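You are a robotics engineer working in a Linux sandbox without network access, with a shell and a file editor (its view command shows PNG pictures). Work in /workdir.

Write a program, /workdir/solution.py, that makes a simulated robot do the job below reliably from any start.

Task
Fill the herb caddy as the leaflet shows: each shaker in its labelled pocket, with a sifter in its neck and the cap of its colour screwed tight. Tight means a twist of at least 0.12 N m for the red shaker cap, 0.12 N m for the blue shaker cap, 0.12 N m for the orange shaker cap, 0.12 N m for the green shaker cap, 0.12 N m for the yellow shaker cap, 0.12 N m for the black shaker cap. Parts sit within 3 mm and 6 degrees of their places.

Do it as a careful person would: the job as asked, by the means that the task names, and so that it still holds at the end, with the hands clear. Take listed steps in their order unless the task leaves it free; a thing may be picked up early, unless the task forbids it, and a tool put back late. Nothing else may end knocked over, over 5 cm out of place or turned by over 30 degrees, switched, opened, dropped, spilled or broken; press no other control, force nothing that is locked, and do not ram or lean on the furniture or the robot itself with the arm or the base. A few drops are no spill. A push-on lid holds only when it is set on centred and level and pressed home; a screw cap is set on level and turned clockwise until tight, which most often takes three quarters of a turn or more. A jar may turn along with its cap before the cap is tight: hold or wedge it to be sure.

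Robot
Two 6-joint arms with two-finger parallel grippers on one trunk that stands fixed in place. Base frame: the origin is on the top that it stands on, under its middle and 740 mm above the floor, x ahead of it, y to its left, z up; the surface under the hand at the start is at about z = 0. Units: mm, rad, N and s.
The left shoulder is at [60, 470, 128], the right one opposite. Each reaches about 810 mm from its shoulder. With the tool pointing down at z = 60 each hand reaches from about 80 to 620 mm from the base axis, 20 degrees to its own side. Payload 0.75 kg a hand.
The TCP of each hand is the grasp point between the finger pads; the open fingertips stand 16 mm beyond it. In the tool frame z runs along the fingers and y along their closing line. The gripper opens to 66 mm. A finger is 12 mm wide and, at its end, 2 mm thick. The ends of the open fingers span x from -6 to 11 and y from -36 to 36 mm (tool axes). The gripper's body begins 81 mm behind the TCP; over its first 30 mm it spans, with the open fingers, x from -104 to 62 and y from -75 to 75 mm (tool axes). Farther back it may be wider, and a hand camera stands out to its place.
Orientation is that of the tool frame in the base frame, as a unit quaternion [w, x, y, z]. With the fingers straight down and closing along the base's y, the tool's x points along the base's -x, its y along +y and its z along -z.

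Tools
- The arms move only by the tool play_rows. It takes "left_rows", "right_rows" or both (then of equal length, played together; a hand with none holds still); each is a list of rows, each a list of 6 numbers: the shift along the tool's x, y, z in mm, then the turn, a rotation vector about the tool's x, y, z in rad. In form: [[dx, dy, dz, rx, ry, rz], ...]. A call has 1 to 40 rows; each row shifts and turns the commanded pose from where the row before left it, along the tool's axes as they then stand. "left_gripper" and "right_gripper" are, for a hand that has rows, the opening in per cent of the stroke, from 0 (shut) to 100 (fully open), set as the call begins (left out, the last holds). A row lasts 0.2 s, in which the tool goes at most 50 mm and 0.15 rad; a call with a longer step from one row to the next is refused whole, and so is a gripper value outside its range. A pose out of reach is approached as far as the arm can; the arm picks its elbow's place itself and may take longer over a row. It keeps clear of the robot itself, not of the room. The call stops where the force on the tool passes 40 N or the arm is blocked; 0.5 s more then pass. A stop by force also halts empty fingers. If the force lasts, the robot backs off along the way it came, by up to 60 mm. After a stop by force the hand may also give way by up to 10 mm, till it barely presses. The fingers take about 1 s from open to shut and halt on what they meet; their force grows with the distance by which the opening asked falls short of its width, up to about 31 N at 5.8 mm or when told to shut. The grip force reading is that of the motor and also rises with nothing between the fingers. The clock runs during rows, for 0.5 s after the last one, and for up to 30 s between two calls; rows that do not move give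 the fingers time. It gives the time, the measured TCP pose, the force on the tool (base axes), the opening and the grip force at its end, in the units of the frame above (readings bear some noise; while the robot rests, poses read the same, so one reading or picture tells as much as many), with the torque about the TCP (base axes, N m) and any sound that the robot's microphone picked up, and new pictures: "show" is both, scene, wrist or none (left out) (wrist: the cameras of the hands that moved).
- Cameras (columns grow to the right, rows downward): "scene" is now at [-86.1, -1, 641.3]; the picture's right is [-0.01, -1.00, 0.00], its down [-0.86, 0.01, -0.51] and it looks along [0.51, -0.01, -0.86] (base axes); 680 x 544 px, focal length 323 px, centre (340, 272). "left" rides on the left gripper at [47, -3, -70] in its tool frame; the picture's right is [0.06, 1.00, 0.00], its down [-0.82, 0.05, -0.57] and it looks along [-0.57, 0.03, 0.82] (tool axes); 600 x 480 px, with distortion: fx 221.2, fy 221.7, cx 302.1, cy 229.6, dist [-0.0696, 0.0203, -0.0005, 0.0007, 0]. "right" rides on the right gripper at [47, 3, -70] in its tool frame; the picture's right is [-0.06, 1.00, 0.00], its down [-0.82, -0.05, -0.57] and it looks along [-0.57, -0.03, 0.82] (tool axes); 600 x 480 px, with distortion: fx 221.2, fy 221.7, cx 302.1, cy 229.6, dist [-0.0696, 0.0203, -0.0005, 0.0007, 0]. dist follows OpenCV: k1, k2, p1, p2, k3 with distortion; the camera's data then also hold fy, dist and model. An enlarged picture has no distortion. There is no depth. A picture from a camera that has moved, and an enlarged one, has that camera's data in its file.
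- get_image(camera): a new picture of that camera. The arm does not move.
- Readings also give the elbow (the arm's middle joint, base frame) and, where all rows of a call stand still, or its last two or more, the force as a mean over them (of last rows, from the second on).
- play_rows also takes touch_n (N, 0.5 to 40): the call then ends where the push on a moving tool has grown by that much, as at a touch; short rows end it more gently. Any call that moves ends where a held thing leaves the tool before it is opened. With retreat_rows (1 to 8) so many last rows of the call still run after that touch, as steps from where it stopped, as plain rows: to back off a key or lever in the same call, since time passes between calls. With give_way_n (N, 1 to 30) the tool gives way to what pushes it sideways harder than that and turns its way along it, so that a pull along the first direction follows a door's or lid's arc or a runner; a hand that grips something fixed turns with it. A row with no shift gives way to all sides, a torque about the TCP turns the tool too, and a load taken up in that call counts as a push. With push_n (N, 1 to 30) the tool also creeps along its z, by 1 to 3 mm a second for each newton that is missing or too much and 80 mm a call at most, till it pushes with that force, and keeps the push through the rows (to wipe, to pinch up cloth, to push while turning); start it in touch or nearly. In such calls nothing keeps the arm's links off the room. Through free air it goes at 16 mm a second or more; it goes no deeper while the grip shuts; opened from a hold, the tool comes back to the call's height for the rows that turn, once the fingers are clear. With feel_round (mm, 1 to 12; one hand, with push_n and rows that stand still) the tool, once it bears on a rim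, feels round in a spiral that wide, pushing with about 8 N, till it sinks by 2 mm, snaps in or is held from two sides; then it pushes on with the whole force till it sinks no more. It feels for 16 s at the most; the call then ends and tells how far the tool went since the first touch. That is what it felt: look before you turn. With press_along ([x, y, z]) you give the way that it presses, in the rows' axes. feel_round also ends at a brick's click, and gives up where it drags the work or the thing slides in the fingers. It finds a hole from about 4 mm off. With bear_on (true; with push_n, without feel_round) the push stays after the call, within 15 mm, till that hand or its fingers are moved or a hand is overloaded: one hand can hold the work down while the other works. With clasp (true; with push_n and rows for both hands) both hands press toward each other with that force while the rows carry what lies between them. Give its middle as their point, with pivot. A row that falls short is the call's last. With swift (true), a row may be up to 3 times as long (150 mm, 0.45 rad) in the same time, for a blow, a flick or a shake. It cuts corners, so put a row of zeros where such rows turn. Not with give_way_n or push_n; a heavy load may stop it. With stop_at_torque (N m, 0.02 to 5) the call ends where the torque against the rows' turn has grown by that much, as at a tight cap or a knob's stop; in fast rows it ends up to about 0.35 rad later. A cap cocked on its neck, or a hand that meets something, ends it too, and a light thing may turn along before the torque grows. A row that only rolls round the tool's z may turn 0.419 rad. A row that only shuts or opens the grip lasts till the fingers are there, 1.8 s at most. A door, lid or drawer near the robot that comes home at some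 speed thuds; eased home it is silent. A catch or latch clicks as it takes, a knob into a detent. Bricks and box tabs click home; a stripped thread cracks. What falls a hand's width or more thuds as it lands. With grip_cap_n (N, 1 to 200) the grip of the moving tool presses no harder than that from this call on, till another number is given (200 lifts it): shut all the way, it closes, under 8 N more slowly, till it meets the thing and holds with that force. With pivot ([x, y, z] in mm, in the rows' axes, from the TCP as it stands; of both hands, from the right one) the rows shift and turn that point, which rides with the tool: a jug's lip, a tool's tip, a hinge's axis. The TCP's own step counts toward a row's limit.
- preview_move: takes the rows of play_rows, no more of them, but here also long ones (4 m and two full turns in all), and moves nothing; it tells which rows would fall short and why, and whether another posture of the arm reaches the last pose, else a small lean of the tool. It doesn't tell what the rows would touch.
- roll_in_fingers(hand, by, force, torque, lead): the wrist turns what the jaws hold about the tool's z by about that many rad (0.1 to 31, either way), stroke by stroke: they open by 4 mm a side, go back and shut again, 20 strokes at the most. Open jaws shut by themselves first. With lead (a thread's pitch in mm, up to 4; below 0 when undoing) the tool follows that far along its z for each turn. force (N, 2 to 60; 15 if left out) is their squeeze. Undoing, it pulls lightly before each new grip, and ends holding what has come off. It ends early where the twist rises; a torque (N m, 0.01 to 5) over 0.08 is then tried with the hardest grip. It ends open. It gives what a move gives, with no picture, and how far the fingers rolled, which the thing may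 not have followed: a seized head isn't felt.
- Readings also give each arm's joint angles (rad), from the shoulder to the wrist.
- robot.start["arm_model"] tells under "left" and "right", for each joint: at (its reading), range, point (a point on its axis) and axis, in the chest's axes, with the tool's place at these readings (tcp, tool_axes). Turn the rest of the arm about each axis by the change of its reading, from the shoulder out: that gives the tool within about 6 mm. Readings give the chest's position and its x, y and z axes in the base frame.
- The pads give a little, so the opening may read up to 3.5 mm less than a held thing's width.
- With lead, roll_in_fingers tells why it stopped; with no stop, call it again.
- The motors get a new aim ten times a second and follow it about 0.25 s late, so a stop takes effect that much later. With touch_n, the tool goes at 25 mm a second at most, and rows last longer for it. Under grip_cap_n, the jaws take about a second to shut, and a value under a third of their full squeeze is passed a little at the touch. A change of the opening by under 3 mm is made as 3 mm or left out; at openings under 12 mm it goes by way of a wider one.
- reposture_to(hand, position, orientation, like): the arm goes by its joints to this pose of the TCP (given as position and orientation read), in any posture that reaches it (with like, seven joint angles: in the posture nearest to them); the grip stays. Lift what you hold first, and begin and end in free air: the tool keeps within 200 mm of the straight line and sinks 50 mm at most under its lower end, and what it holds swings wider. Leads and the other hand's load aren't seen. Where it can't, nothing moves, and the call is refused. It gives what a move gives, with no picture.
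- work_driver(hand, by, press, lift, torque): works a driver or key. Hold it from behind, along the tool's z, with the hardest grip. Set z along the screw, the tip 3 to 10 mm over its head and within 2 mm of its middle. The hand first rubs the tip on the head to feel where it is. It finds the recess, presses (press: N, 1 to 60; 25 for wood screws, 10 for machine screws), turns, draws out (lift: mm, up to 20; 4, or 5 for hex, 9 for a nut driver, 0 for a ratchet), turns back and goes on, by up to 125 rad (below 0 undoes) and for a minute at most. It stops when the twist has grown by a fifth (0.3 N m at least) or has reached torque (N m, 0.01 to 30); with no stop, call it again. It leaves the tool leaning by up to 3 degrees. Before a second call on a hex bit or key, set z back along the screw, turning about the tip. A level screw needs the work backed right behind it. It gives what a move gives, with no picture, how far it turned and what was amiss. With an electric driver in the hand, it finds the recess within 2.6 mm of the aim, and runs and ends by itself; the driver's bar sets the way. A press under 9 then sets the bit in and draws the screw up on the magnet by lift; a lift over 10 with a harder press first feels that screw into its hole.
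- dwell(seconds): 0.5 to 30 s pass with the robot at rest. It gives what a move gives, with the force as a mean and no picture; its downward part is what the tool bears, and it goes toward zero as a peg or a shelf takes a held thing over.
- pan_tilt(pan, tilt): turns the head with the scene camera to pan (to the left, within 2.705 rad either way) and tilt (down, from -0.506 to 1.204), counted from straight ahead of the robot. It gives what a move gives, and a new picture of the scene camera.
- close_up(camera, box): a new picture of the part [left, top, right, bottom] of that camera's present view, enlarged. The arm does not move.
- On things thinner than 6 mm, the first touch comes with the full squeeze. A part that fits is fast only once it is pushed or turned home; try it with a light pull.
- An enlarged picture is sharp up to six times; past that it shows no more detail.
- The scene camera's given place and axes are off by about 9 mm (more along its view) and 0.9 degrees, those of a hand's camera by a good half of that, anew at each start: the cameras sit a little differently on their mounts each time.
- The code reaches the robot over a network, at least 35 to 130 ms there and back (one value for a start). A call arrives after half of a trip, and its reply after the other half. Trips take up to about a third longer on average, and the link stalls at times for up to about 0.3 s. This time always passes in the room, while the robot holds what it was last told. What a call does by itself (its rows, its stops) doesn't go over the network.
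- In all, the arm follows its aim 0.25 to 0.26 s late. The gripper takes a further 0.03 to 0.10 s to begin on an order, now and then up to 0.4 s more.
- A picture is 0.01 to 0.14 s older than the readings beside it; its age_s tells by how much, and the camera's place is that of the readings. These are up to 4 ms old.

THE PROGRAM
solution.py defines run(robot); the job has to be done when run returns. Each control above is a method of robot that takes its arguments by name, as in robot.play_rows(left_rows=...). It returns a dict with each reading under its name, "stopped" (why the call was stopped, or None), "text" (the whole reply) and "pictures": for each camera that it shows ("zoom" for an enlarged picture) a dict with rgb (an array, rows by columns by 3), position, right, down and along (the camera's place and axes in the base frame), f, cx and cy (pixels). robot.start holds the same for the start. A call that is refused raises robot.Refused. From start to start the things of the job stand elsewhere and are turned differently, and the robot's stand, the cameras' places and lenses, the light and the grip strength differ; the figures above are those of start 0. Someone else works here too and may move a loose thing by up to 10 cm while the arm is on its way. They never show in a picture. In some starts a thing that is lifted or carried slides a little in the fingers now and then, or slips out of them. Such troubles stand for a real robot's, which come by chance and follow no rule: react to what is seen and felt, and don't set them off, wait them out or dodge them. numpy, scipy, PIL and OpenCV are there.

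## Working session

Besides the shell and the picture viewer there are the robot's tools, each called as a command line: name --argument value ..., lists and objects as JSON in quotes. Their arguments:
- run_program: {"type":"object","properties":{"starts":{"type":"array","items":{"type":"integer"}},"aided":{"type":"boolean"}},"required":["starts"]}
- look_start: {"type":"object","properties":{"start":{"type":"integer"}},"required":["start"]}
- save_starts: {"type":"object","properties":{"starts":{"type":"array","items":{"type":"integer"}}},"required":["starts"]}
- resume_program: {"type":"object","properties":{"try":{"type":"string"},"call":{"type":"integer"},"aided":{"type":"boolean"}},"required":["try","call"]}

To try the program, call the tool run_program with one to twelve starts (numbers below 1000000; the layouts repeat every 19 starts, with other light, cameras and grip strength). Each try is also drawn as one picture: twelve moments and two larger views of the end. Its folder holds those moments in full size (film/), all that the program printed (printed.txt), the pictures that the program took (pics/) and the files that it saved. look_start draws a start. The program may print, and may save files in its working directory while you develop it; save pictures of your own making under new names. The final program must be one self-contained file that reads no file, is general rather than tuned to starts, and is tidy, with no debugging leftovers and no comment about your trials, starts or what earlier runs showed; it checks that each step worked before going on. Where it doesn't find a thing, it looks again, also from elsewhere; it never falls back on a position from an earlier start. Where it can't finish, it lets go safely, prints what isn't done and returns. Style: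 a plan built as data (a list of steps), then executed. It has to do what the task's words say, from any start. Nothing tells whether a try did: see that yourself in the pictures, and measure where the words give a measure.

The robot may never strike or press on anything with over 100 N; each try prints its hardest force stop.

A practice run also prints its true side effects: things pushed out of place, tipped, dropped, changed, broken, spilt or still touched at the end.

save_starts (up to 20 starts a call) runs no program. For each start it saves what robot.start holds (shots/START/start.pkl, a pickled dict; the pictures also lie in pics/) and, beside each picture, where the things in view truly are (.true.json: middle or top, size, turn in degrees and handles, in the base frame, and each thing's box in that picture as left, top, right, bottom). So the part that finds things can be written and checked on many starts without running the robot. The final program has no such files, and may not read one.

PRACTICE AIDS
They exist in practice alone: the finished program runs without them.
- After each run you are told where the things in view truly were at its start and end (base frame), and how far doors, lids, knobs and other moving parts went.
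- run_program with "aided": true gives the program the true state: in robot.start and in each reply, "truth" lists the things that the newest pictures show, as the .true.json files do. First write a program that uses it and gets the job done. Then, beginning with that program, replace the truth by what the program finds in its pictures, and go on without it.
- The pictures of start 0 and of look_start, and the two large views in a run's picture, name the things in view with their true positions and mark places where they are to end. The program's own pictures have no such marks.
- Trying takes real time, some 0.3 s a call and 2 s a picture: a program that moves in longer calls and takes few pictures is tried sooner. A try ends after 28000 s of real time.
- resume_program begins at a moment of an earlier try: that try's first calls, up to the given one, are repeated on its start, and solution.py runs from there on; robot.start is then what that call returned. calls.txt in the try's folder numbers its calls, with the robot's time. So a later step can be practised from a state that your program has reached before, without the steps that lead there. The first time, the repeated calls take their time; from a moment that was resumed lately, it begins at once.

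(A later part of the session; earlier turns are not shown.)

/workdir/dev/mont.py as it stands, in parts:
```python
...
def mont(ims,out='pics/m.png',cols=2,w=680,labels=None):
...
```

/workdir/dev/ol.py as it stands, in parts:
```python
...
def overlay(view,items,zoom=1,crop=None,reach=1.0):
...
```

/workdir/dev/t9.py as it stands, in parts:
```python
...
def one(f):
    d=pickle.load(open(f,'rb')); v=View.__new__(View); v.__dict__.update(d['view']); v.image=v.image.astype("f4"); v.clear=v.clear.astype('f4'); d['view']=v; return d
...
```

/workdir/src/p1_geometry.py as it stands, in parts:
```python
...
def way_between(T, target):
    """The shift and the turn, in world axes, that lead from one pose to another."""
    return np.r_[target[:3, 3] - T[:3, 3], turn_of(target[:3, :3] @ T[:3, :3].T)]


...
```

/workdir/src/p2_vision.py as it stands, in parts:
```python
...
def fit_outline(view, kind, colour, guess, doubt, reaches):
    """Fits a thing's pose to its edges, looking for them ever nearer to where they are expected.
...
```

```bash
cd /workdir && cat src/p4_bench.py src/p5_work.py
```

```text
# ------------------------------------------------------------------ what stands where

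Thing = namedtuple("Thing", "kind colour pose")
Post = namedtuple("Post", "place radius top")

ZONES = [((60, -250), (560, 250)), ((60, 90), (560, 530)), ((60, -530), (560, -90))]
PARKING, SAFE_HEIGHT, MARGIN, TRAY_RIM = np.array([300.0, 400.0, 220.0]), 132.0, 12.0, 16.0
# The views that calibrate an arm: distance, roll, lean outward and sideways.
CALIBRATION_VIEWS = [(190, 0, (0, 0)), (230, -0.9, (0, 0.25)), (200, -1.8, (0, 0)), (240, -2.6, (0.2, -0.2)),
                     (180, -0.3, (-0.2, -0.25)), (240, 0.8, (0.35, 0)), (190, 1.6, (0, 0.15)), (230, 2.6, (0, 0))]
# Where the left hand looks for what the head does not find; the right one does so on its own side.
LOOKOUTS = [(200, 90), (400, 90), (450, 280), (250, 280), (400, 460)]
# How far a pose may be from what is expected: a shift and a turn.
UNCALIBRATED = (30, 30, 15, 0.1, 0.1, 0.2)
FROM_AFAR = (8, 8, 2.5, 0.006, 0.006, 0.2)
STANDING = (8, 8, 1.0, 0.004, 0.004, 0.2)
LYING = (8, 8, 3.0, 0.05, 0.05, 0.2)
NEAR_BY = (3, 3, 0.7, 0.002, 0.002, 0.02)
IN_POCKET = (0.8, 0.8, 0.4, 0.004, 0.004, 0.04)
IN_HAND = (3, 3, 3, 0.02, 0.02, 0.1)


def bodies_of(things):
    return [carried(thing.pose, body_of(thing.kind)) for thing in things]


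def on_table(T):
    return standing(at_height(T[:3, 3], 0), yaw_of(T))


class Bench:
    """The arms, and what is known of the things on the table."""

    def __init__(self, robot):
        self.robot = robot
        self.arms = [Arm(robot, side) for side in ("right", "left")]
        self.levelling = None
        self.overview = None
        self.caddy = None
        self.loose = []
        self.seated = {}

    # -- looking from the head

    def park(self, arm):
        place = PARKING * arm.mirror
        if np.linalg.norm(arm.tool[:3, 3] - place) > 25:
            arm.travel(pointing_down(place, bearing(place - arm.chain.shoulder)), 180)

    def use(self, arm):
        """Gets the other arm out of this one's way."""
        for other in self.arms:
            if other is not arm:
                self.park(other)
        return arm

    def scene(self, zone=None):
        """A picture of the scene camera, or a close-up of a zone of the table."""
        if zone is None:
            picture = self.robot.get_image(camera="scene")["pictures"]["scene"]
        else:
            box = self.overview.box_round(at_height(grid(*zip(*zone)), 20))
            picture = self.robot.close_up(camera="scene", box=box)["pictures"]["zoom"]
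        gains = balance_of(picture["rgb"])
        levelling = np.eye(4) if self.levelling is None else self.levelling
        return View(picture, levelling @ camera_pose(picture), np.ones(3) if gains is None else gains)

    def survey(self):
        """Finds the caddy and all loose things anew, with both arms out of the way."""
        for arm in sorted(self.arms, key=lambda arm: abs(arm.tool[1, 3])):
            self.park(arm)
        self.overview = self.scene()
        views = [self.scene(ZONES[0])]
        if not self.seated:
            self.sight_caddy(views[0])
        views += [self.scene(zone) for zone in ZONES[1:]]
        views = [view.without(bodies_of(self.things_in_caddy())) for view in views]
        wanted = [("sifter", None)] + [(kind, colour) for kind in ("shaker", "cap") for colour in POCKETS
                                       if (kind, colour) not in self.seated]
        self.loose = []
        for kind, colour in wanted:
            fits = [fit for view, zone in zip(views, ZONES) for fit in find(view, kind, colour, *zone, FROM_AFAR)]
            for fit in sorted(fits, key=clarity, reverse=True):
                self.note(Thing(kind, colour, fit.pose))

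    def note(self, thing):
        """Adds a thing to the loose ones, unless it is known already or is one in the caddy."""
        place = thing.pose[:3, 3]
        known = any(apart(place, other.pose[:3, 3]) < 25 or thing.colour and thing[:2] == other[:2]
                    for other in self.loose)
        if not known and self.caddy_gap(place) > 0:
            self.loose.append(thing)

    def forget(self, thing):
        self.loose = [other for other in self.loose if other is not thing]

    def sight_caddy(self, view):
        """Finds the empty caddy; the first time, its level top sets the scene camera straight."""
        first = self.levelling is None
        fits = find(view, "caddy", None, *ZONES[0], (30, 30, 12, 0.02, 0.02, 0.2) if first else STANDING, 0.0)
        if not fits:
            raise Trouble("the caddy is not to be seen")
        seen = fits[0].pose
        if first:
            eye = view.camera[:3, 3]
            rotation = turn(yaw_of(seen) * UP) @ seen[:3, :3].T
            levelling = pose(rotation, eye - rotation @ eye)
            self.levelling = shifted(levelling, -(levelling @ seen)[2, 3] * UP)
            seen = self.levelling @ seen
            for each in (view, self.overview):
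                each.camera = self.levelling @ each.camera
        self.caddy = on_table(seen)

    # -- looking from the hand

    def calibrate(self, side):
        """Learns the errors of an arm's readings from the caddy's labels, seen from several sides."""
        arm = self.use(next(arm for arm in self.arms if arm.side == side))
        sightings, chain = [], arm.chain
        for view in CALIBRATION_VIEWS:
            arm.travel(chain.looking_at(self.caddy[:3, 3] + CADDY_TOP * UP, *view), SAFE_HEIGHT)
            view = arm.look()
            fit = find_near(view, "caddy", None, self.caddy, 50, UNCALIBRATED)
            if fit is not None:
                sightings.append((arm.joints, inverse(view.camera) @ fit.pose, fit.firmness))
            if fit is None or chain.fit_errors(sightings, self.caddy) > 6:
                chain.errors = np.zeros_like(chain.errors)
                raise Trouble(f"the {arm.side} hand does not see the caddy where it was")

    def search(self, kind, colour):
        """Looks over the table with each hand's camera for a thing that the head does not find."""
        for arm in self.arms:
            for lookout in LOOKOUTS:
                place = at_height(lookout, 0) * arm.mirror
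                self.use(arm).travel(arm.chain.looking_at(place, 270, 0), SAFE_HEIGHT)
                view = self.towards(arm, arm.look(), place, self.things_in_caddy())
                for fit in find(view, kind, colour, place[:2] - 130, place[:2] + 130, LYING):
                    self.note(Thing(kind, colour, fit.pose))
                if any(thing[:2] == (kind, colour) for thing in self.loose):
                    return

    def towards(self, arm, view, place, things=None):
        """The view, masked where a held thing, or a thing nearer than this place, is in the way."""
        eye = view.camera[:3, 3]
        if things is None:
            things = [thing for thing in self.loose + self.things_in_caddy()
                      if 25 < apart(thing.pose[:3, 3], place) and apart(thing.pose[:3, 3], eye) < apart(place, eye)]
        held = [arm.held._replace(pose=arm.tool @ arm.held.pose)] if arm.held else []
        return view.without(bodies_of(things + held))

    def sight(self, arm, thing, within, doubt, view=None):
        """A thing as the hand's camera finds it near its known place; with no view, in a close-up."""
        view = view or arm.look(carried(thing.pose, 1.4 * body_of(thing.kind)))
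        fit = find_near(self.towards(arm, view, thing.pose[:3, 3]), *thing, within, doubt)
        if fit is None:
            raise Trouble(f"the {thing.kind} is not where it was")
        return thing._replace(pose=fit.pose)

    def fit_caddy(self, arm, view, guess, doubt):
        """The caddy's pose as the hand sees it between the things in it, or None."""
        view = self.towards(arm, view, guess[:3, 3], self.loose + self.things_in_caddy(guess))
        fit = fit_outline(view, "caddy", None, guess, doubt, (6, 4, 3, 2, 1.2, 0.8))
        return fit.pose if fit.seen >= LEAST_SEEN["caddy"] and fit.count >= 30 else None

    def check_caddy(self, arm):
        """Corrects the caddy's pose to what this hand sees; if it has gone, seeks it from higher up."""
        seen = self.fit_caddy(arm, arm.look(), on_table(self.caddy), NEAR_BY)
        if seen is None:
            self.seek_caddy(arm)
            raise Trouble("the caddy was not where it had been")
        self.caddy = seen

    def seek_caddy(self, arm):
        place = self.caddy[:3, 3]
        for roll in (0, 1.5, -1.5):
            arm.travel(arm.chain.looking_at(place, 310, roll), 180)
            view = arm.look()
            for rough in spot_caddy(view, None, place[:2] - 120, place[:2] + 120, 0.0):
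                seen = self.fit_caddy(arm, view, rough, STANDING)
                if seen is not None:
                    self.caddy = seen
                    return

    def check_held(self, arm):
        """Measures how the held thing sits in the fingers."""
        kind, colour, seat = arm.held
        view = arm.look(carried(arm.tool @ seat, 1.25 * body_of(kind)))
        fit = find_near(view, kind, colour, arm.tool @ seat, 8, IN_HAND)
        if fit is None:
            raise Trouble(f"the {kind} is not seen in the fingers")
        arm.held = Thing(kind, colour, inverse(arm.tool) @ fit.pose)

    # -- room

    def things_in_caddy(self, caddy=None):
        caddy = self.caddy if caddy is None else caddy
        return [Thing(kind, colour, caddy @ seat) for (kind, colour), seat in self.seated.items()]

    def pocket(self, colour):
        return self.caddy @ standing((*POCKETS[colour], POCKET_FLOOR))

    def caddy_gap(self, points):
        """How far points are from the caddy, seen from above; below zero within it."""
        beyond = np.abs(carried(inverse(self.caddy), points)[..., :2]) - CADDY_HALF
        return np.linalg.norm(np.maximum(beyond, 0), axis=-1) + np.minimum(beyond.max(-1), 0)

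    def posts(self):
        """Upright cylinders round all that stands on the table, the robot's mast and feet included."""
        posts = [Post((0, 0), 35, 700), Post((0, 0), 62, 20)]
        for arm in self.arms:
            posts += [Post(arm.chain.shoulder, 80, 180), Post(arm.chain.shoulder, 112, 22)]
        for kind, _, T in self.loose + self.things_in_caddy():
            posts.append(Post(T[:3, 3], KINDS[kind].width / 2 + 3 * (kind == "shaker"), T[2, 3] + KINDS[kind].top))
        return posts

    def clearance(self, points, but):
        """The least gap between these points and all things except the ones at one place."""
        gaps = [np.maximum(self.caddy_gap(points), points[:, 2] - CADDY_TOP)]
        gaps += [np.maximum(apart(points, post.place) - post.radius, points[:, 2] - post.top)
                 for post in self.posts() if apart(post.place, but) > 15]
        return float(np.min(gaps))

    def headroom(self, arm, places):
        """How high the TCP has to be at each place for the hand and its load to pass over all there."""
        kind, _, seat = arm.held
        load = carried(seat, body_of(kind))
        rings = [(np.hypot(*load[:, :2].T).max(), load[:, 2].max())]
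        rings += [(np.hypot(x, y), z) for x, y, z in hand(arm.opening) if y >= 0]
        tops = [(self.caddy_gap(places), CADDY_TOP), (np.zeros(len(places)), TRAY_RIM)]
        tops += [(apart(places, post.place) - post.radius, post.top) for post in self.posts()]
        return MARGIN + np.max([np.where(gap < radius + MARGIN, top + depth, 0)
                                for gap, top in tops for radius, depth in rings], 0)

    def bare(self, points):
        """Whether the last survey showed bare table at each of these points."""
        return self.overview.share("wood", at_height(points, 0)) > 0.4
# ------------------------------------------------------------------ handling

# How a thing is taken: the TCP's height over its foot, its axis along the tool's x, the open gap,
# and how it may stand.
Grasp = namedtuple("Grasp", "height ahead opening doubt")
GRASPS = {"shaker": Grasp(58.0, 3.0, 60.0, STANDING), "sifter": Grasp(23.5, 3.0, 47.0, LYING),
          "cap": Grasp(21.0, 0.0, 56.0, STANDING)}
PICKING_REACH = 566.0


def grasp_of(thing, yaw):
    """The tool pose, of this heading, that takes a thing."""
    grasp, own = GRASPS[thing.kind], yaw - yaw_of(thing.pose)
    return thing.pose @ pointing_down(grasp.ahead * heading(own) + grasp.height * UP, own)


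def yaws_for(kind, yaw):
    """The headings from which a thing of this kind and heading can be held."""
    return yaw + np.arange(0, 2 * np.pi - 0.01, np.pi / 2 if kind == "shaker" else np.pi / 12)


def fingers_on(arm, kind):
    """Whether the shut fingers stand as far apart as such a thing is wide."""
    return abs(arm.opening + 1.5 - KINDS[kind].width) < 4


def unevenness(view, thing, yaw):
    """How strong the edges are where the fingertips would come down: a tray's rim shows so."""
    across, along = heading(yaw + np.pi / 2), heading(yaw)
    spots = grid([*range(-32, -21, 2), *range(22, 33, 2)], range(-12, 9, 2))
    points = thing.pose[:3, 3] + 9 * UP + spots[..., :1] * across + spots[..., 1:] * along
    grey = np.log(view.sample(view.pixels(points)).mean(-1) + 10)
    change = [np.abs(np.diff(part, axis=axis))[np.delete(seen, 0, axis) & np.delete(seen, -1, axis)]
              for part, seen in zip(np.split(grey, 2), np.split(view.shows(points), 2)) for axis in (0, 1)]
    return float(np.mean(np.append(ramp(np.concatenate(change), 0.06, 0.2), 0.1)))


class Hands(Bench):
    """Takes things up and puts them down."""

    def merit(self, arm, tool, opening, place):
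        """How good a tool pose is to work in: clear of things, and easy on the wrist."""
        roll = abs(arm.chain.roll_for(place, yaw_of(tool)))
        points = carried(tool, hand(opening))
        ahead = max(points[:, 0].max() - 500, 0)
        return min(self.clearance(points, place), 12) - roll - 100 * (roll > FULL_ROLL) - 0.1 * ahead

    def best_yaw(self, arm, thing, view=None):
        def merit(yaw):
            rough = unevenness(view, thing, yaw) if view and thing.kind != "shaker" else 0
            return self.merit(arm, grasp_of(thing, yaw), GRASPS[thing.kind].opening, thing.pose[:3, 3]) - 60 * rough

        return max(yaws_for(thing.kind, yaw_of(thing.pose)), key=merit)

    def close_on(self, arm, thing, yaw):
        """Takes a last close look at a thing from just above it, goes down and shuts the fingers."""
        kind, grasp = thing.kind, GRASPS[thing.kind]
        over = TIP + KINDS[kind].top + 8 - grasp.height
        arm.travel(shifted(grasp_of(thing, yaw), over * UP), SAFE_HEIGHT, grasp.opening)
        thing = self.sight(arm, thing, 8, grasp.doubt)
        if kind == "shaker":
            yaw += wrapped(yaw_of(thing.pose) - yaw, np.pi / 2)
        arm.move(grasp_of(thing, yaw), speed=12)
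        arm.settle(grasp_of(thing, yaw), level=1.5, upright=0.8 if kind == "sifter" else 1.5)
        seat = inverse(arm.tool) @ thing.pose
        seat[1, 3] = 0
        arm.grip(0)
        if not fingers_on(arm, kind):
            raise Trouble(f"the fingers did not close on the {kind}")
        return thing._replace(pose=seat)

    def pick(self, arm, thing):
        grasp = GRASPS[thing.kind]
        yaw = self.best_yaw(self.use(arm), thing)
        arm.travel(raised(grasp_of(thing, yaw), SAFE_HEIGHT), SAFE_HEIGHT, grasp.opening)
        view = arm.look()
        self.forget(thing)
        thing = self.sight(arm, thing, 20, grasp.doubt, view)
        arm.held = self.close_on(arm, thing, self.best_yaw(arm, thing, view))
        arm.move(shifted(arm.tool, 15 * UP), speed=12)

    def holding(self, arm, place, yaw, above=0.0):
        """The tool pose, of about this heading, in which the held thing stands at a pose or above it."""
        twist = yaw - yaw_of(place @ inverse(arm.held.pose))
        if arm.held.kind == "shaker":
            twist -= wrapped(twist, np.pi / 2)
        tool = place @ standing(above * UP, twist) @ inverse(arm.held.pose)
        return arm.chain.within_reach(tool, arm.held.pose[:3, 3])

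    def low_route(self, arm, target):
        """Poses on the lowest way to a target: whatever slips from the fingers should not fall far."""
        chain, ends = arm.chain, np.array([arm.tool[:3, 3], target[:3, 3]])
        detours = np.vstack([np.zeros(3), 75 * heading(np.arange(12) * np.pi / 6)])
        routes = []
        for first in ends[0] + detours:
            for last in ends[1] + detours:
                corners = np.array([ends[0], first, last, ends[1]])
                along = np.r_[0, np.cumsum(apart(corners[1:], corners[:-1]))]
                marks = np.linspace(0, along[-1], int(along[-1] / 12) + 2)
                places = np.stack([np.interp(marks, along, part) for part in corners.T], 1)
                radii = chain.radius(places)
                if places[:, 0].max() < ends[:, 0].max() + 10 and radii.max() < max(PICKING_REACH, *radii[[0, -1]]) + 1:
                    routes.append(places)
        heights = np.split(self.headroom(arm, np.vstack(routes)), np.cumsum([len(places) for places in routes])[:-1])
        places, heights = min(zip(routes, heights), key=lambda pair: np.sum((pair[1] - arm.held.pose[2, 3] + 20) ** 2))
        heights = np.minimum(heights, SAFE_HEIGHT - TIP + arm.held.pose[2, 3])
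        heights[-1] = max(heights[-1], target[2, 3])
        steps = np.abs(np.arange(len(places)) - np.arange(len(places))[:, None])
        places[:, 2] = np.max(heights - 14 * np.maximum(steps - 1, 0), 1)
        attitudes = np.linspace(chain.polar(arm.tool)[3:], chain.polar(target)[3:], len(places))
        return [chain.from_polar(np.r_[chain.polar(pose(DOWN, place))[:3], attitude])
                for place, attitude in zip(places, attitudes)]

    def carry(self, arm, place, above, outward=None):
        """Brings the held thing over a pose, its camera looking `outward` if it can; gives the heading."""
        def merit(yaw):
            facing_out = 0 if outward is None else 3 * np.cos(yaw - bearing(outward))
            return self.merit(arm, self.holding(arm, place, yaw), arm.opening + 10, place[:3, 3]) + facing_out

        yaw = max(yaws_for(arm.held.kind, yaw_of(place)), key=merit)
        target = self.holding(arm, place, yaw, above)
        route = self.low_route(arm, target)
        arm.move(route[0], *route[1:-1:2], route[-1], target, speed=35)
        return yaw

    def let_go(self, arm):
        """Opens the fingers and draws them straight up."""
        arm.held = None
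        arm.relax()
        arm.grip(min(arm.opening + 13, STROKE))
        arm.move(raised(arm.tool, SAFE_HEIGHT), speed=25, free=False)

    def free_place(self, arms):
        """A roomy place on the bare table that these arms reach."""
        places = at_height(grid(np.arange(90, 420, 5), np.arange(-400, 401, 5)).reshape(-1, 2), 0)
        reach = np.max([arm.chain.radius(places) for arm in arms], 0)
        room = [self.caddy_gap(places) - 55, np.full(len(places), 20)]
        room += [apart(places, post.place) - post.radius - (115 if post.top > 120 else 55) for post in self.posts()]
        fit = self.bare(places[:, None] + circle(32, 0, 8)[0]).all(1) & (reach < PICKING_REACH)
        score = np.where(fit, np.min(room, 0) - 0.05 * np.abs(reach - 400), -np.inf)
        if score.max() < -45:
            raise Trouble("there is no free place on the table")
        return places[score.argmax()]

    def set_down(self, arm, arms):
        """Stands the held thing on the table, where these arms can take it."""
        place = standing(self.free_place(arms))
        yaw = self.carry(self.use(arm), place, 22)
        self.check_held(arm)
        arm.move(self.holding(arm, place, yaw, 4), speed=8)
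        arm.move(self.holding(arm, place, yaw, -3), speed=3, free=False)
        thing = arm.held._replace(pose=on_table(arm.tool @ arm.held.pose))
        self.loose.append(thing)
        self.let_go(arm)
        return thing
```

```bash
cd /workdir && cat src/p6_job.py; cat dev/head.py dev/full.py dev/build.sh
```

```text
# ------------------------------------------------------------------ the job

# Each part's way in: how far above its place the last look is taken and the rim is met, and how far
# past its place it is pressed.
Entry = namedtuple("Entry", "view rim press")
ENTRIES = {"shaker": Entry(40.0, CADDY_TOP - POCKET_FLOOR, 3.0), "sifter": Entry(32.0, SHAKER_TOP - NECK, 4.0),
           "cap": Entry(35.0, SIFTER_TOP, 4.0)}
EASY_REACH, WORKING_REACH, LONGEST_SLIDE = 549.0, 557.0, 42.0
# Twists as the wrist reads them, its own friction included; 0.12 N m is asked for.
FIRM, TIGHT = 0.18, 0.3
# How far the wrist rolls, and how far a tight cap is turned back to square its shaker in the pocket.
WRIST_STOP, POCKET_PLAY = 2.85, 0.125


class Job(Hands):
    """The steps of the plan; each can be called again after a trouble."""

    def __init__(self, robot):
        super().__init__(robot)
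        self.slid = np.zeros(3)
        self.turned = {}
        self.tight = set()

    def reach_to(self, places):
        """How far the nearer arm has to reach to each place."""
        return np.min([arm.chain.radius(places) for arm in self.arms], 0)

    def nearer_arm(self, place):
        return min(self.arms, key=lambda arm: arm.chain.radius(place))

    # -- the caddy

    def best_slide(self):
        """The shift over bare table that brings the caddy's open pockets within easy reach."""
        pockets = np.array([self.pocket(colour)[:3, 3] for colour in POCKETS if colour not in self.tight])
        ring = grid(*[np.linspace(-half - 7, half + 7, 25) for half in CADDY_HALF])
        ring = carried(self.caddy, at_height(np.vstack([ring[0], ring[-1], ring[:, 0], ring[:, -1]]), 0))
        eye = self.overview.camera[:3, 3]

        def cost(shift):
            swept = np.vstack([ring + shift, ring + shift / 2])
            swept = swept[np.minimum(self.caddy_gap(swept), self.caddy_gap(swept + (eye - swept) * CADDY_TOP / eye[2])) > 4]
            blocked = shift.any() and not self.bare(swept).all()
            return 10 * max(self.reach_to(pockets + shift).max() - EASY_REACH, 0) + np.linalg.norm(shift) + 1e4 * blocked

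        shifts = at_height(grid(np.arange(-42, 1, 3), np.arange(-42, 43, 3)).reshape(-1, 2), 0)
        return min((shift for shift in shifts if np.linalg.norm(self.slid + shift) <= LONGEST_SLIDE), key=cost)

    def draw_caddy_near(self):
        """Slides the caddy a little, if a pocket is beyond both arms' reach, by a wall or a shaker in it."""
        if all(self.reach_to(self.pocket(colour)[:3, 3]) < WORKING_REACH for colour in POCKETS if colour not in self.tight):
            return
        shift = self.best_slide()
        if np.linalg.norm(shift) < 5:
            return
        if ("shaker", "red") in self.seated:
            handle = standing((*POCKETS["red"], POCKET_FLOOR + GRASPS["shaker"].height))
        else:
            handle = standing((*np.mean([POCKETS["red"], POCKETS["black"]], 0), CADDY_TOP - 13 + TIP))
        arm = self.use(self.nearer_arm(carried(self.caddy, handle[:3, 3])))
        own = min((0, np.pi), key=lambda own: abs(arm.chain.roll_for(self.caddy[:3, 3], yaw_of(self.caddy) + own)))
        handle = handle @ pointing_down(3 * heading(own), own)
        for height in (SAFE_HEIGHT + 20, handle[2, 3] + 30):
            arm.travel(raised(self.caddy @ handle, height), SAFE_HEIGHT, 56)
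            self.check_caddy(arm)
        arm.move(self.caddy @ handle, speed=12)
        arm.grip(0)
        if not 33 < arm.opening < 46:
            raise Trouble("the fingers did not close on the caddy")
        before, tool = self.caddy, arm.tool
        lead = shift
        for _ in range(5):
            arm.move(shifted(tool, lead), speed=5, free=False)
            left = shift - at_height(arm.tool[:3, 3] - tool[:3, 3], 0)
            if left @ shift < 2.5 * np.linalg.norm(shift):
                break
            lead = lead + 0.7 * left
        self.caddy = shifted(before, at_height(arm.tool[:3, 3] - tool[:3, 3], 0))
        self.slid += at_height(self.caddy[:3, 3] - before[:3, 3], 0)
        self.let_go(arm)
        self.check_caddy(arm)

    # -- bringing a part

    def locate(self, kind, colour):
        """The loose things that can serve as this part; looks again, then from the hands, if there is none."""
        colour = None if kind == "sifter" else colour
        for look in (list, self.survey, lambda: self.search(kind, colour)):
            look()
            things = [thing for thing in self.loose if thing[:2] == (kind, colour)]
            if things:
                return things
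        raise Trouble(f"no {kind} is to be found")

    def fetch(self, kind, colour):
        """Takes a part into a hand that reaches its pocket, by way of the table if it lies too far off."""
        self.draw_caddy_near()
        pocket = self.pocket(colour)[:3, 3]
        able = [arm for arm in self.arms if arm.chain.radius(pocket) < WORKING_REACH] or [self.nearer_arm(pocket)]
        holder = next((arm for arm in self.arms if arm.held), None)
        if holder is None:
            things = self.locate(kind, colour)

            def near(arm, thing):
                place = thing.pose[:3, 3]
                return arm.chain.radius(place) < PICKING_REACH or arm is self.nearer_arm(place)

            def supply(arm):
                return sum(near(arm, thing) for thing in things)

            arm = max(able, key=supply)
            thing = min(things, key=lambda thing: (not near(arm, thing), apart(thing.pose[:3, 3], pocket)))
            holder = arm if near(arm, thing) else self.nearer_arm(thing.pose[:3, 3])
            self.pick(holder, thing)
        if holder in able:
            return self.use(holder)
        self.pick(able[0], self.set_down(holder, self.arms))
        return able[0]

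    # -- putting it in

    def place_of(self, kind, colour):
        if kind == "shaker":
            return self.pocket(colour)
        return standing(carried(self.caddy @ self.seated["shaker", colour], NECK * UP))

    def check_shaker(self, arm, colour):
        """Measures where a shaker stands in its pocket, if enough of it shows."""
        shaker = self.caddy @ self.seated["shaker", colour]
        view = self.towards(arm, arm.look(carried(shaker, 1.2 * body_of("shaker"))), shaker[:3, 3])
        fit = find_near(view, "shaker", colour, shaker, 2, IN_POCKET)
        if fit is not None:
            seat = inverse(self.caddy) @ fit.pose
            self.seated["shaker", colour] = standing(at_height(seat[:3, 3], POCKET_FLOOR), yaw_of(seat))

    def insert(self, arm, colour):
        """Lowers the held part into its place, and keeps hold of it."""
        kind = arm.held.kind
        place = self.place_of(kind, colour)
        yaw = self.carry(arm, place, ENTRIES[kind].view, place[:3, 3] - self.caddy[:3, 3])
        for attempt in range(4):
            self.check_caddy(arm)
            if kind != "shaker":
                self.check_shaker(arm, colour)
            self.check_held(arm)
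            place = self.place_of(kind, colour)
            if self.lower(arm, place, self.wind_up(arm) if kind == "cap" else yaw, feel=attempt > 0):
                self.seated[kind, colour] = inverse(self.caddy) @ standing(place[:3, 3], yaw_of(arm.tool @ arm.held.pose))
                return
            arm.relax()
            arm.move(raised(arm.tool, self.holding(arm, place, yaw, ENTRIES[kind].view)[2, 3]), speed=10, free=False)
            arm.move(self.holding(arm, place, yaw, ENTRIES[kind].view))
        raise Trouble(f"the {kind} does not go in")

    def lower(self, arm, place, yaw, feel):
        """Centres the held part over the rim and lets it in, if need be by feeling round; True if it is home."""
        entry, foot = ENTRIES[arm.held.kind], arm.held.pose[:3, 3]

        def below(height):
            here = (arm.tool @ arm.held.pose)[:3, 3]
            return here[2] < place[2, 3] + height and apart(here, place[:3, 3]) < 4

        hover = self.holding(arm, place, yaw, entry.rim + 4)
        arm.move(hover, speed=10)
        arm.settle(hover, foot, level=0.6)
        arm.settle(self.holding(arm, place, yaw, entry.rim - 7), foot, tries=1, free=False)
        if feel and not below(entry.rim - 3):
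            arm.let_feel(arm.rows([STILL] * 3, push_n=10, feel_round=3))
            arm.relax()
        if not below(entry.rim - 3):
            return False
        arm.move(self.holding(arm, place, yaw, -entry.press), speed=6, free=False)
        if arm.held.kind != "shaker":
            self.check_held(arm)
        return below(3.5)

    def confirm(self, arm, kind, colour):
        """Looks whether a part that has been let go sits in its place."""
        self.check_caddy(arm)
        place = self.caddy @ self.seated[kind, colour]
        seen = self.sight(arm, Thing(kind, colour, place), 10, STANDING if kind == "shaker" else LYING).pose
        if apart(seen[:3, 3], place[:3, 3]) > 4 or seen[2, 3] > place[2, 3] + 3.5:
            raise Trouble(f"the {kind} does not sit in its place")
        return seen

    def put_in(self, kind, colour):
        if (kind, colour) not in self.seated:
            arm = self.fetch(kind, colour)
            self.insert(arm, colour)
            self.let_go(arm)
        else:
            arm = self.hover_over(colour)
        self.confirm(arm, kind, colour)

    def hover_over(self, colour):
        pocket = self.pocket(colour)[:3, 3]
        arm = self.use(self.nearer_arm(pocket))
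        roll = np.clip(arm.chain.roll_for(pocket, bearing(pocket - self.caddy[:3, 3])), -FULL_ROLL, FULL_ROLL)
        yaw = bearing(pocket - arm.chain.shoulder) + roll
        arm.travel(pointing_down(at_height(pocket, SAFE_HEIGHT), yaw), SAFE_HEIGHT, STROKE)
        return arm

    # -- screwing a cap

    def wind_up(self, arm):
        """Rolls the free hand back as far as it goes; gives its heading."""
        arm.roll(-FULL_ROLL - arm.wrist, 0.35)
        return yaw_of(arm.tool)

    def nip_up(self, arm):
        """Turns on in small steps, reading the twist at rest; True once it is well over what is asked."""
        firm = 0
        for step in range(16):
            if arm.wrist > WRIST_STOP + 0.06 or step > 5 and not firm:
                break
            arm.roll(0.025, 0.025)
            firm += arm.twist > FIRM
            if firm >= (2 if arm.twist > TIGHT else 8):
                return True
        return False

    def twist(self, arm, colour):
        """Turns a gripped cap until it is tight or the wrist can go no farther, and lets go of it."""
        start = arm.wrist
        for _ in range(5):
            if arm.wrist > WRIST_STOP - 0.05 or not fingers_on(arm, "cap"):
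                break
            arm.roll(min(3.8, WRIST_STOP - arm.wrist), 0.1, stop_at_torque=0.1)
            if (arm.reply["stopped"] or arm.twist > FIRM) and self.nip_up(arm):
                self.tight.add(colour)
                arm.roll(-POCKET_PLAY, 0.05)
                break
        self.turned[colour] = self.turned.get(colour, 0) + arm.wrist - start
        self.let_go(arm)

    def screw_on(self, colour):
        if ("cap", colour) not in self.seated:
            arm = self.fetch("cap", colour)
            self.insert(arm, colour)
            arm.held = None
            self.twist(arm, colour)
        else:
            arm = self.hover_over(colour)
        for _ in range(4):
            seen = self.confirm(arm, "cap", colour)
            if colour in self.tight:
                return
            self.close_on(arm, Thing("cap", colour, standing(seen[:3, 3])), self.wind_up(arm))
            self.twist(arm, colour)
        raise Trouble("the cap does not get tight")

    # -- troubles and the end

    def recover(self):
        """Frees the hands of all but a thing that is still held, and looks at everything anew."""
        for arm in self.arms:
            if arm.held and fingers_on(arm, arm.held.kind):
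                arm.move(raised(arm.tool, SAFE_HEIGHT - TIP + arm.held.pose[2, 3]), speed=20, free=False)
            else:
                self.let_go(arm)
        self.survey()

    def finish(self):
        """Leaves both hands empty and clear of the work."""
        for arm in self.arms:
            if arm.held:
                self.set_down(arm, [arm])
            self.park(arm)


ORDER = ("orange", "red", "green", "blue", "black", "yellow")
Step = namedtuple("Step", "words action arguments")
PLAN = ([Step("find the caddy and its parts", Job.survey, ())]
        + [Step(f"calibrate the {side} arm", Job.calibrate, (side,)) for side in ("right", "left")]
        + [Step(f"stand the {colour} shaker in its pocket", Job.put_in, ("shaker", colour)) for colour in ORDER]
        + [Step(f"put a sifter in the {colour} shaker", Job.put_in, ("sifter", colour)) for colour in ORDER]
        + [Step(f"screw the {colour} cap tight", Job.screw_on, (colour,)) for colour in ORDER]
        + [Step("clear the hands", Job.finish, ())])
ATTEMPTS = 5


def carry_out(job, step):
    """Tries a step, again after each trouble; True once it has worked."""
    for attempt in range(ATTEMPTS):
        try:
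            if attempt:
                job.recover()
            step.action(job, *step.arguments)
            return True
        except (Trouble, job.robot.Refused) as trouble:
            print(f"{step.words}: {trouble}")
    return False


def run(robot):
    job = Job(robot)
    for number, step in enumerate(PLAN):
        if not carry_out(job, step):
            carry_out(job, PLAN[-1])
            print("Not done: " + "; ".join(step.words for step in PLAN[number:-1]))
            return
    print("The caddy is filled.")
# ---- dev only
import sys, pickle, time as _time
np.set_printoptions(precision=1, suppress=True, linewidth=200)
class Rec:
    def __init__(s, robot):
        s._r=robot; s.start=robot.start; s.Refused=robot.Refused; s.n=0; s.truth=robot.start.get('truth'); s.t=0; s.log=open('moves.txt','w',buffering=1); s.jl=open('joints.pkl','wb')
    def __getattr__(s,name):
        f=getattr(s._r,name)
        def g(**k):
            if s.n>1800: raise SystemExit('call cap')
            r=f(**k); s.n+=1
            if name in('get_image','close_up') and k['camera']!='scene' and s.n<40:
                print('keys',[a for a in r if 'joint' in a],file=s.log)
            if r.get('truth'):
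                s.truth=r['truth']
            s.t=r.get('time',s.t)
            side=k.get('hand') or ('left' if 'left_rows' in k else 'right' if 'right_rows' in k else None)
            if side:
                rows=k.get(side+'_rows',[]); o={a:b for a,b in k.items() if not a.endswith('_rows') and a not in('hand','position','orientation','like')}
                snd=[(a,b) for a,b in r.items() if 'sound' in a or 'heard' in a]
                print(s.n,s.t,name[:4],side,len(rows),o,r[side+'_position'],'q7',r[side+'_joint angles'][6],'F',r[side+'_wrist_force'],'Mz',r[side+'_moment'][2],'op',r[side+'_opening'],r[side+'_grasp_force'],r['stopped'] or '',snd or '',file=s.log)
                if 'feel_round' in k: print('    FEEL',s.n,[l for l in r['text'].split('\n') if 'touch' in l or 'felt' in l][:1])
                if r['stopped'] and 'stop_at_torque' not in k or snd: print('    !!',s.n,r['stopped'],snd)
            return r
        return g
def tr(robot,name): return [t for t in (robot.truth or []) if name in t['name']]
def deg(a): return np.round(np.degrees(a),2)
def ps(T): return '%s y%.1f t%.1f'%(T[:3,3],np.degrees(yaw_of(T)),np.degrees(tilt_of(T)))
def err(a,T): return np.round(way_between(T,a.tool)*[1,1,1,57.3,57.3,57.3],1)
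def dump_state(b,name,step=None):
    robot=ROBOT
    d={k:v for k,v in b.__dict__.items() if k not in('robot','arms','loose','overview')}
    d=dict(own=d,step=step,call=robot.n+robot.base,start={k:v for k,v in robot.start0.items() if k!='truth'},loose=[tuple(t) for t in b.loose],overview=b.overview and {**b.overview.__dict__,'maps':{},'image':b.overview.image.astype('f2')},
           arms=[dict(errors=a.chain.errors,aim=a.aim,lag=a.lag,lost=a.lost,held=a.held and tuple(a.held),gains=a.gains,joints=a.joints,opening=a.opening) for a in b.arms])
    pickle.dump(d,open(name+'.pkl','wb'))
def load_state(robot,path):
    d=pickle.load(open(path,'rb')); robot.start=robot.start0=d['start']; b=Job(robot); robot.base=d.get('call',0)
    b.__dict__.update(d.get('own') or {k:d[k] for k in('levelling','caddy','seated')}); b.loose=[Thing(*t) for t in d['loose']]
    b.overview=View.__new__(View); b.overview.__dict__.update(d['overview']); b.overview.image=b.overview.image.astype('f4')
    for a,x in zip(b.arms,d['arms']):
        a.chain.errors=x.pop('errors'); h=x.pop('held'); a.__dict__.update(x); a.held=h and Thing(*h)
    return b,d.get('step')
def _save_fit(view,kind,colour,guess,within,doubt,f):
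    pickle.dump(dict(kind=kind,colour=colour,guess=guess,within=within,doubt=doubt,fit=f and tuple(f),view={**view.__dict__,'maps':{},'image':view.image.clip(0,255).astype('u1'),'clear':view.clear.astype('u1')}),open('fit_%04d_%s.pkl'%(ROBOT.n,kind),'wb'))
def _wrap():
    global find_near
    inner=find_near
    def find_near(view,kind,colour,guess,within,doubt):
        f=inner(view,kind,colour,guess,within,doubt)
        if kind!='caddy' or f is None:
            print('      see',kind,colour,'w%d'%within,'NONE' if f is None else '%s s%.2f n%d'%(way_between(guess,f.pose)*[1,1,1,57.3,57.3,57.3],f.seen,f.count),'#%d'%ROBOT.n)
            if f is None or f.seen<.62 or np.linalg.norm(way_between(guess,f.pose)[:3])>(3 if within<10 else 12): _save_fit(view,kind,colour,guess,within,doubt,f)
        return f
    def trace_(cls,name,after=None):
        fn=getattr(cls,name)
        def w(self,*a,**k):
            n=ROBOT.n; old=copy.copy(self.__dict__); r=fn(self,*a,**k)
            print('   ',name,after(self,old,r,*a) if after else '','#%d-%d'%(n,ROBOT.n)); return r
        setattr(cls,name,w)
    trace_(Bench,'check_caddy',lambda s,o,r,a:way_between(o['caddy'],s.caddy)[[0,1,2,5]]*[1,1,1,57.3])
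    trace_(Bench,'seek_caddy',lambda s,o,r,a:ps(s.caddy))
    trace_(Bench,'check_held',lambda s,o,r,a:ps(a.held.pose))
    trace_(Bench,'search')
    trace_(Hands,'pick',lambda s,o,r,a,t:(a.side,t.kind,t.colour,ps(t.pose),a.opening))
    trace_(Hands,'set_down',lambda s,o,r,*a:ps(r.pose))
    trace_(Job,'best_slide',lambda s,o,r:(r,s.reach_to(np.array([s.pocket(c)[:3,3] for c in POCKETS])).max(),s.reach_to(np.array([s.pocket(c)[:3,3]+r for c in POCKETS])).max()))
    trace_(Job,'lower',lambda s,o,r,a,p,y:(r,str(way_between(p,a.tool@a.held.pose)[:5]*[1,1,1,57,57]),'r%.0f'%a.chain.radius(p[:3,3])))
    trace_(Job,'twist',lambda s,o,r,a,c:('TIGHT' if c in s.tight else 'loose','%.2f'%s.turned.get(c,0)))
    trace_(Job,'confirm',lambda s,o,r,a,k,c:ps(inverse(s.pocket(c))@r))
_wrap()
def _wrap2():
    inner=Arm.rows
    def rows(self,rows,opening=None,**o):
        before=self.joints.copy(); r=inner(self,rows,opening,**o); s=self.side
        pickle.dump(dict(n=ROBOT.n,side=s,aim=self.aim.copy(),before=before,joints=self.joints.copy(),lag=self.lag.copy(),lost=self.lost,held=self.held and self.held.kind,rows=len(rows),o=o,stopped=r['stopped'],
            F=r[s+'_wrist_force'],M=r[s+'_moment'],J=self.chain.forward(self.joints)[1],T=self.chain.forward(self.joints)[0],raw=np.array(r[s+'_joint angles'])[JOINTS],read=read_pose(r,s),Traw=self.chain.forward(np.array(r[s+'_joint angles'])[JOINTS])[0],elbow=r[s+'_elbow']),ROBOT.jl); ROBOT.jl.flush()
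        return r
    Arm.rows=rows
_wrap2()
def begin(robot):
    global ROBOT
    ROBOT=Rec(robot); ROBOT.start0=ROBOT.start; ROBOT.base=0; sys.stdout=open('out.txt','w',buffering=1); return ROBOT
def go(job,first=0,last=99):
    t0=_time.time()
    for i,step in list(enumerate(PLAN))[first:last]:
        print('STEP',i,step.words,'call',ROBOT.n+ROBOT.base,'t',ROBOT.t,'real %.0f'%(_time.time()-t0))
        if i: dump_state(job,'state_%02d'%i,i)
        if not carry_out(job,step):
            print('FAILED',step.words); carry_out(job,PLAN[-1]); return
        if i==0: print('  caddy',ps(job.caddy),'loose',len(job.loose))
    dump_state(job,'state_end',i+1); print('DONE call',ROBOT.n+ROBOT.base,'t',ROBOT.t,'real %.0f'%(_time.time()-t0))
def run(robot):
    robot=begin(robot); go(Job(robot))
#!/bin/bash
cd /workdir
python3 - "$@" <<'P'
import sys,glob
parts=[open(f).read().strip('\n') for f in sorted(glob.glob('src/p*.py'))]
if len(sys.argv)>1: parts+=[open('dev/head.py').read()]+[open(f).read() for f in sys.argv[1:]]
open('solution.py','w').write('\n\n\n'.join(parts)+'\n')
P
python3 -m py_compile solution.py && wc -l solution.py
```

```bash
cd /workdir && cat dev/t9.py dev/t10.py dev/t11.py dev/t13.py dev/ol.py dev/sub.py; ls runs/025_*/fit_*cap* runs/024_*/fit_*cap* | wc -l; ls runs/025_*/fit_* | head -80; nproc
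```

```text
from ol import *
def one(f):
    d=pickle.load(open(f,'rb')); v=View.__new__(View); v.__dict__.update(d['view']); v.image=v.image.astype("f4"); v.clear=v.clear.astype('f4'); d['view']=v; return d
if __name__=='__main__':
  ims=[]
  for f in sorted(glob.glob('/workdir/runs/013_start3/fit_*sifter.pkl')):
    d=one(f)
    if not d['fit']: continue
    v=d['view']; T=d['fit'][0]
    dist=np.linalg.norm(carried(T,(0,0,14))-v.camera[:3,3])
    g=fit_outline(v,'sifter',None,T,(8,8,30,.05,.05,.2),(1,.8,.8))
    print(f[-20:],T[:3,3],'free',g.pose[:3,3],'dist',dist,'cam z',v.camera[2,3])
    im=overlay(v,[('sifter',None,T)],crop=1.2)
    ims.append(im)
  mont(ims[:6],cols=3,w=500)
from t9 import *
ims=[]
for f in sys.argv[1:]:
    d=one(f); v=d['view']; T=d['fit'][0] if d['fit'] else d['guess']
    ims.append(overlay(v,[(d['kind'],d['colour'],T)],crop=1.15))
mont(ims,cols=3,w=530,labels=[f[-16:] for f in sys.argv[1:]])
from t9 import *
ims=[]
for f in sys.argv[1:]:
    d=one(f); v=d['view']
    g=find_near(v,d['kind'],d['colour'],d['guess'],d['within'],d['doubt'])
    print(f[-26:],d['colour'],'old',d['fit'] and way_between(d['guess'],d['fit'][0])[:3],'new',g and (way_between(d['guess'],g.pose)[:3],g.pose[2,3].round(1),round(g.seen,2),g.count))
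    ims.append(overlay(v,[(d['kind'],d['colour'],g.pose if g else d['guess'])],crop=1.15))
mont(ims,cols=4,w=400,labels=[f[-16:] for f in sys.argv[1:]])
from t9 import *
import ol
fs=sorted(glob.glob('runs/021_start6/fit_0[23]*sifter.pkl')+glob.glob('runs/01[3-9]_start3/fit_*sifter.pkl'))
D=[d for d in map(one,fs) if d['fit'] and np.linalg.norm(carried(d['fit'][0],(0,0,14))-d['view'].camera[:3,3])<130]
print(len(D))
for R,b in ((18,1),(17.8,1),(17.7,1),(17.8,.8),(17.8,1.3),(18,1.3),(18,1.6)):
    ol.SIFTER_RADIUS=R; ol.SIFTER_BEVEL=b; res=[]; far=[]
    for d in D:
        v=d['view']; f=fit_outline(v,'sifter',None,d['fit'][0],(3,3,3,.05,.05,.1),(1,.8,.6))
        E=KINDS['sifter'].outline(carried(inverse(f.pose),v.camera[:3,3]),None); o=[]
        for e in E:
            if not len(e.points): o+=[0,0]; continue
            tg,n,fo,vis,sc=trace(v,f.pose,e,.6); m=np.sum((tg-v.pixels(carried(f.pose,e.points)))*n,1)/sc; o+=[np.median(m[fo]) if fo.any() else 0,np.median(abs(m[fo])) if fo.any() else 0]
        res.append(o+[f.pose[2,3]-d['fit'][0][2,3]])
    print(R,b,np.mean(res,0).round(3),np.std(res,0)[-1].round(2))
import sys,glob,json,pickle,time; sys.path.insert(0,'/workdir/dev')
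from PIL import Image
from mont import mont
import os
for f in sorted(glob.glob('/workdir/src/p*.py')): exec(compile(open(f).read(),f,'exec'))
np.set_printoptions(precision=2, suppress=True, linewidth=170)
def load(f):
    d=json.load(open(f[:-4]+'.json')); d['rgb']=np.array(Image.open(f).convert('RGB')); return d
def overlay(view,items,zoom=1,crop=None,reach=1.0):
    im=np.clip(view.image*(0.6+0.4*view.clear[...,None]),0,255).astype('u1')
    o=np.zeros(2)
    if crop is not None:
        pts=np.vstack([view.pixels(carried(T,body_of(k))) for k,c,T in items]); m=(pts.min(0)+pts.max(0))/2; h=max(np.ptp(pts[:,0])/2,np.ptp(pts[:,1])/1.6)*crop
        o=m-[h,h*.8]; zoom=340/h
        im=cv2.warpAffine(im,np.array([[zoom,0,-o[0]*zoom],[0,zoom,-o[1]*zoom]]),(680,544),flags=cv2.INTER_CUBIC)
    for k,c,T in items:
        for e in KINDS[k].outline(carried(inverse(T),view.camera[:3,3]),c):
            if not len(e.points): continue
            tg,n,found,vis,sc=trace(view,T,e,reach); here=view.pixels(carried(T,e.points))
            for a,b,f,v in zip(here,tg,found,vis):
                good=f and np.linalg.norm(a-b)<max(.9,.45*sc[0])
                cv2.circle(im,tuple(np.round((a-o)*zoom).astype(int).tolist()),2 if crop else 1,(0,255,255) if good else (255,0,255) if v else (90,90,255),-1)
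    return im
def views(f):
    L=pickle.load(open(f,'rb'))
    for d in L:
        v=View.__new__(View); v.__dict__.update(d['view']); v.image=v.image.astype('f4'); v.clear=v.clear.astype('f4'); d['view']=v
    return L
def sub(p,*prs):
    p='/workdir/'+p; s=open(p).read()
    for a,b in zip(prs[::2],prs[1::2]):
        assert a in s,a
        s=s.replace(a,b)
    open(p,'w').write(s)
def between(p,a,b,new):
    p='/workdir/'+p; s=open(p).read(); i=s.index(a); j=s.index(b,i) if b else len(s)
    open(p,'w').write(s[:i]+new+s[j:])
18
runs/025_start0/fit_0045_sifter.pkl
runs/025_start0/fit_0160_cap.pkl
runs/025_start0/fit_0181_cap.pkl
runs/025_start0/fit_0250_shaker.pkl
runs/025_start0/fit_0276_shaker.pkl
runs/025_start1/fit_0201_cap.pkl
runs/025_start1/fit_0232_cap.pkl
runs/025_start1/fit_0297_shaker.pkl
runs/025_start1/fit_0440_sifter.pkl
runs/025_start2/fit_0043_sifter.pkl
runs/025_start2/fit_0056_sifter.pkl
runs/025_start2/fit_0154_cap.pkl
runs/025_start2/fit_0169_cap.pkl
runs/025_start2/fit_0186_cap.pkl
runs/025_start2/fit_0256_shaker.pkl
runs/025_start2/fit_0265_shaker.pkl
runs/025_start2/fit_0317_shaker.pkl
runs/025_start3/fit_0168_cap.pkl
runs/025_start3/fit_0183_cap.pkl
runs/025_start3/fit_0231_cap.pkl
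runs/025_start3/fit_0286_shaker.pkl
runs/025_start4/fit_0120_sifter.pkl
runs/025_start4/fit_0141_sifter.pkl
runs/025_start4/fit_0218_cap.pkl
runs/025_start4/fit_0256_shaker.pkl
runs/025_start4/fit_0304_shaker.pkl
runs/025_start4/fit_0306_shaker.pkl
runs/025_start4/fit_0414_sifter.pkl
runs/025_start5/fit_0103_sifter.pkl
runs/025_start5/fit_0166_cap.pkl
runs/025_start5/fit_0199_cap.pkl
runs/025_start5/fit_0215_cap.pkl
runs/025_start5/fit_0230_cap.pkl
runs/025_start5/fit_0267_shaker.pkl
runs/025_start5/fit_0276_shaker.pkl
runs/025_start5/fit_0313_shaker.pkl
2
```

```bash
cd /workdir && cat > dev/t14.py <<'E'
from t9 import *
fs=sorted(glob.glob('runs/02[45]_*/fit_*cap.pkl')); ims=[]
for f in fs:
    d=one(f); v=d['view']
    g=fit_outline(v,'cap',d['colour'],d['guess'],d['doubt'],(5,4,3,2,1.2,.8))
    h=fit_outline(v,'cap',d['colour'],d['guess'],(8,8,4,.03,.03,.2),(3,2,1.2,.8))
    print(f[5:],d['colour'],d['within'],d['doubt'][2],'z%.1f'%d['guess'][2,3],'old',d['fit'] and round(d['fit'][1],2),way_between(d['guess'],g.pose)[:3],round(g.seen,2),g.count,'free',way_between(d['guess'],h.pose)*[1,1,1,57,57,57],round(h.seen,2))
    if not d['fit']: ims.append(overlay(v,[('cap',d['colour'],h.pose)],crop=1.15))
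mont(ims[:6],cols=3,w=600)
E
python3 dev/t14.py
```

```text
024_start6/fit_0458_cap.pkl orange 8 3 z116.2 old 0.79 [-3.28  0.57  0.9 ] 0.77 60 free [-3.78  0.3   0.58 -0.57  6.02 -9.16] 0.71
024_start9/fit_0553_cap.pkl orange 8 1.0 z1.1 old 0.6 [-1.19 -0.03  1.23] 0.78 79 free [-1.36 -0.2   1.66 -1.4  -0.2  12.63] 0.8
024_start9/fit_0561_cap.pkl orange 8 3 z115.8 old 1.0 [1.   1.02 3.3 ] 0.99 75 free [ 0.78  0.95  3.07  1.95 -1.61  3.82] 0.88
025_start0/fit_0160_cap.pkl red 8 1.0 z2.1 old None [-0.57 -0.15  0.89] 0.71 71 free [-0.78 -0.3   1.65 -0.07 -1.24 -1.42] 0.91
025_start0/fit_0181_cap.pkl orange 8 3 z109.7 old 0.57 [ 0.47 -0.54  1.47] 0.59 46 free [ 0.5  -0.54  1.48 -2.    0.15 -2.09] 0.57
025_start1/fit_0201_cap.pkl orange 8 1.0 z2.0 old None [ 0.31 -0.36  0.27] 0.2 21 free [-0.65 -0.4   2.38 -0.34 -1.22 -0.39] 0.83
025_start1/fit_0232_cap.pkl black 8 1.0 z3.1 old 0.45 [-0.15 -0.08  0.93] 0.06 6 free [-0.45 -0.2   1.98 -0.75 -1.75 -3.37] 0.98
025_start2/fit_0154_cap.pkl red 8 1.0 z0.8 old None [ 1.35 -1.25 -0.12] 0.15 15 free [-0.33 -0.23  4.15 -0.81 -0.93 -3.  ] 0.85
025_start2/fit_0169_cap.pkl orange 8 1.0 z2.1 old 0.59 [-1.49 -1.32  0.31] 0.54 53 free [-0.37 -0.27  3.15 -1.51  1.08 12.93] 0.77
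025_start2/fit_0186_cap.pkl yellow 8 1.0 z2.6 old None [ 0.15 -0.34  0.79] 0.44 44 free [-0.06 -0.36  1.78 -0.03 -1.36  9.01] 0.88
025_start3/fit_0168_cap.pkl red 8 1.0 z2.5 old None [ 1.32  0.5  -0.02] 0.42 41 free [-0.94  0.25  4.14 -0.32 -1.51 11.92] 0.93
025_start3/fit_0183_cap.pkl orange 8 1.0 z2.5 old None [0.32 0.13 0.43] 0.03 3 free [-0.65  0.13  3.1   0.58 -1.24 -5.78] 0.86
025_start3/fit_0231_cap.pkl blue 8 1.0 z3.4 old None [-0.15  0.47  0.51] 0.11 11 free [-1.05  0.49  2.96  0.4  -1.61 -5.46] 0.88
025_start4/fit_0218_cap.pkl black 8 1.0 z3.1 old None [ 0.   -0.39  0.36] 0.0 0 free [-1.17 -1.22  3.04 -0.2  -0.22 -0.42] 0.62
025_start5/fit_0166_cap.pkl red 8 1.0 z2.1 old 0.59 [ 0.33 -0.52 -0.07] 0.16 16 free [-1.05  0.23  3.11 -0.74 -1.05  4.71] 0.84
025_start5/fit_0199_cap.pkl yellow 8 1.0 z2.8 old 0.46 [-0.5   0.08  0.66] 0.19 19 free [-1.26 -0.06  2.97 -0.21 -1.24 -1.37] 0.82
025_start5/fit_0215_cap.pkl black 8 1.0 z2.6 old None [ 0.14  0.78 -0.05] 0.32 32 free [-0.6   0.04  2.57  0.23 -1.4   1.45] 0.82
025_start5/fit_0230_cap.pkl blue 8 1.0 z2.1 old None [-0.58  0.33  0.5 ] 0.45 45 free [-1.38  0.13  2.33  0.39 -1.08 -5.16] 0.87
```

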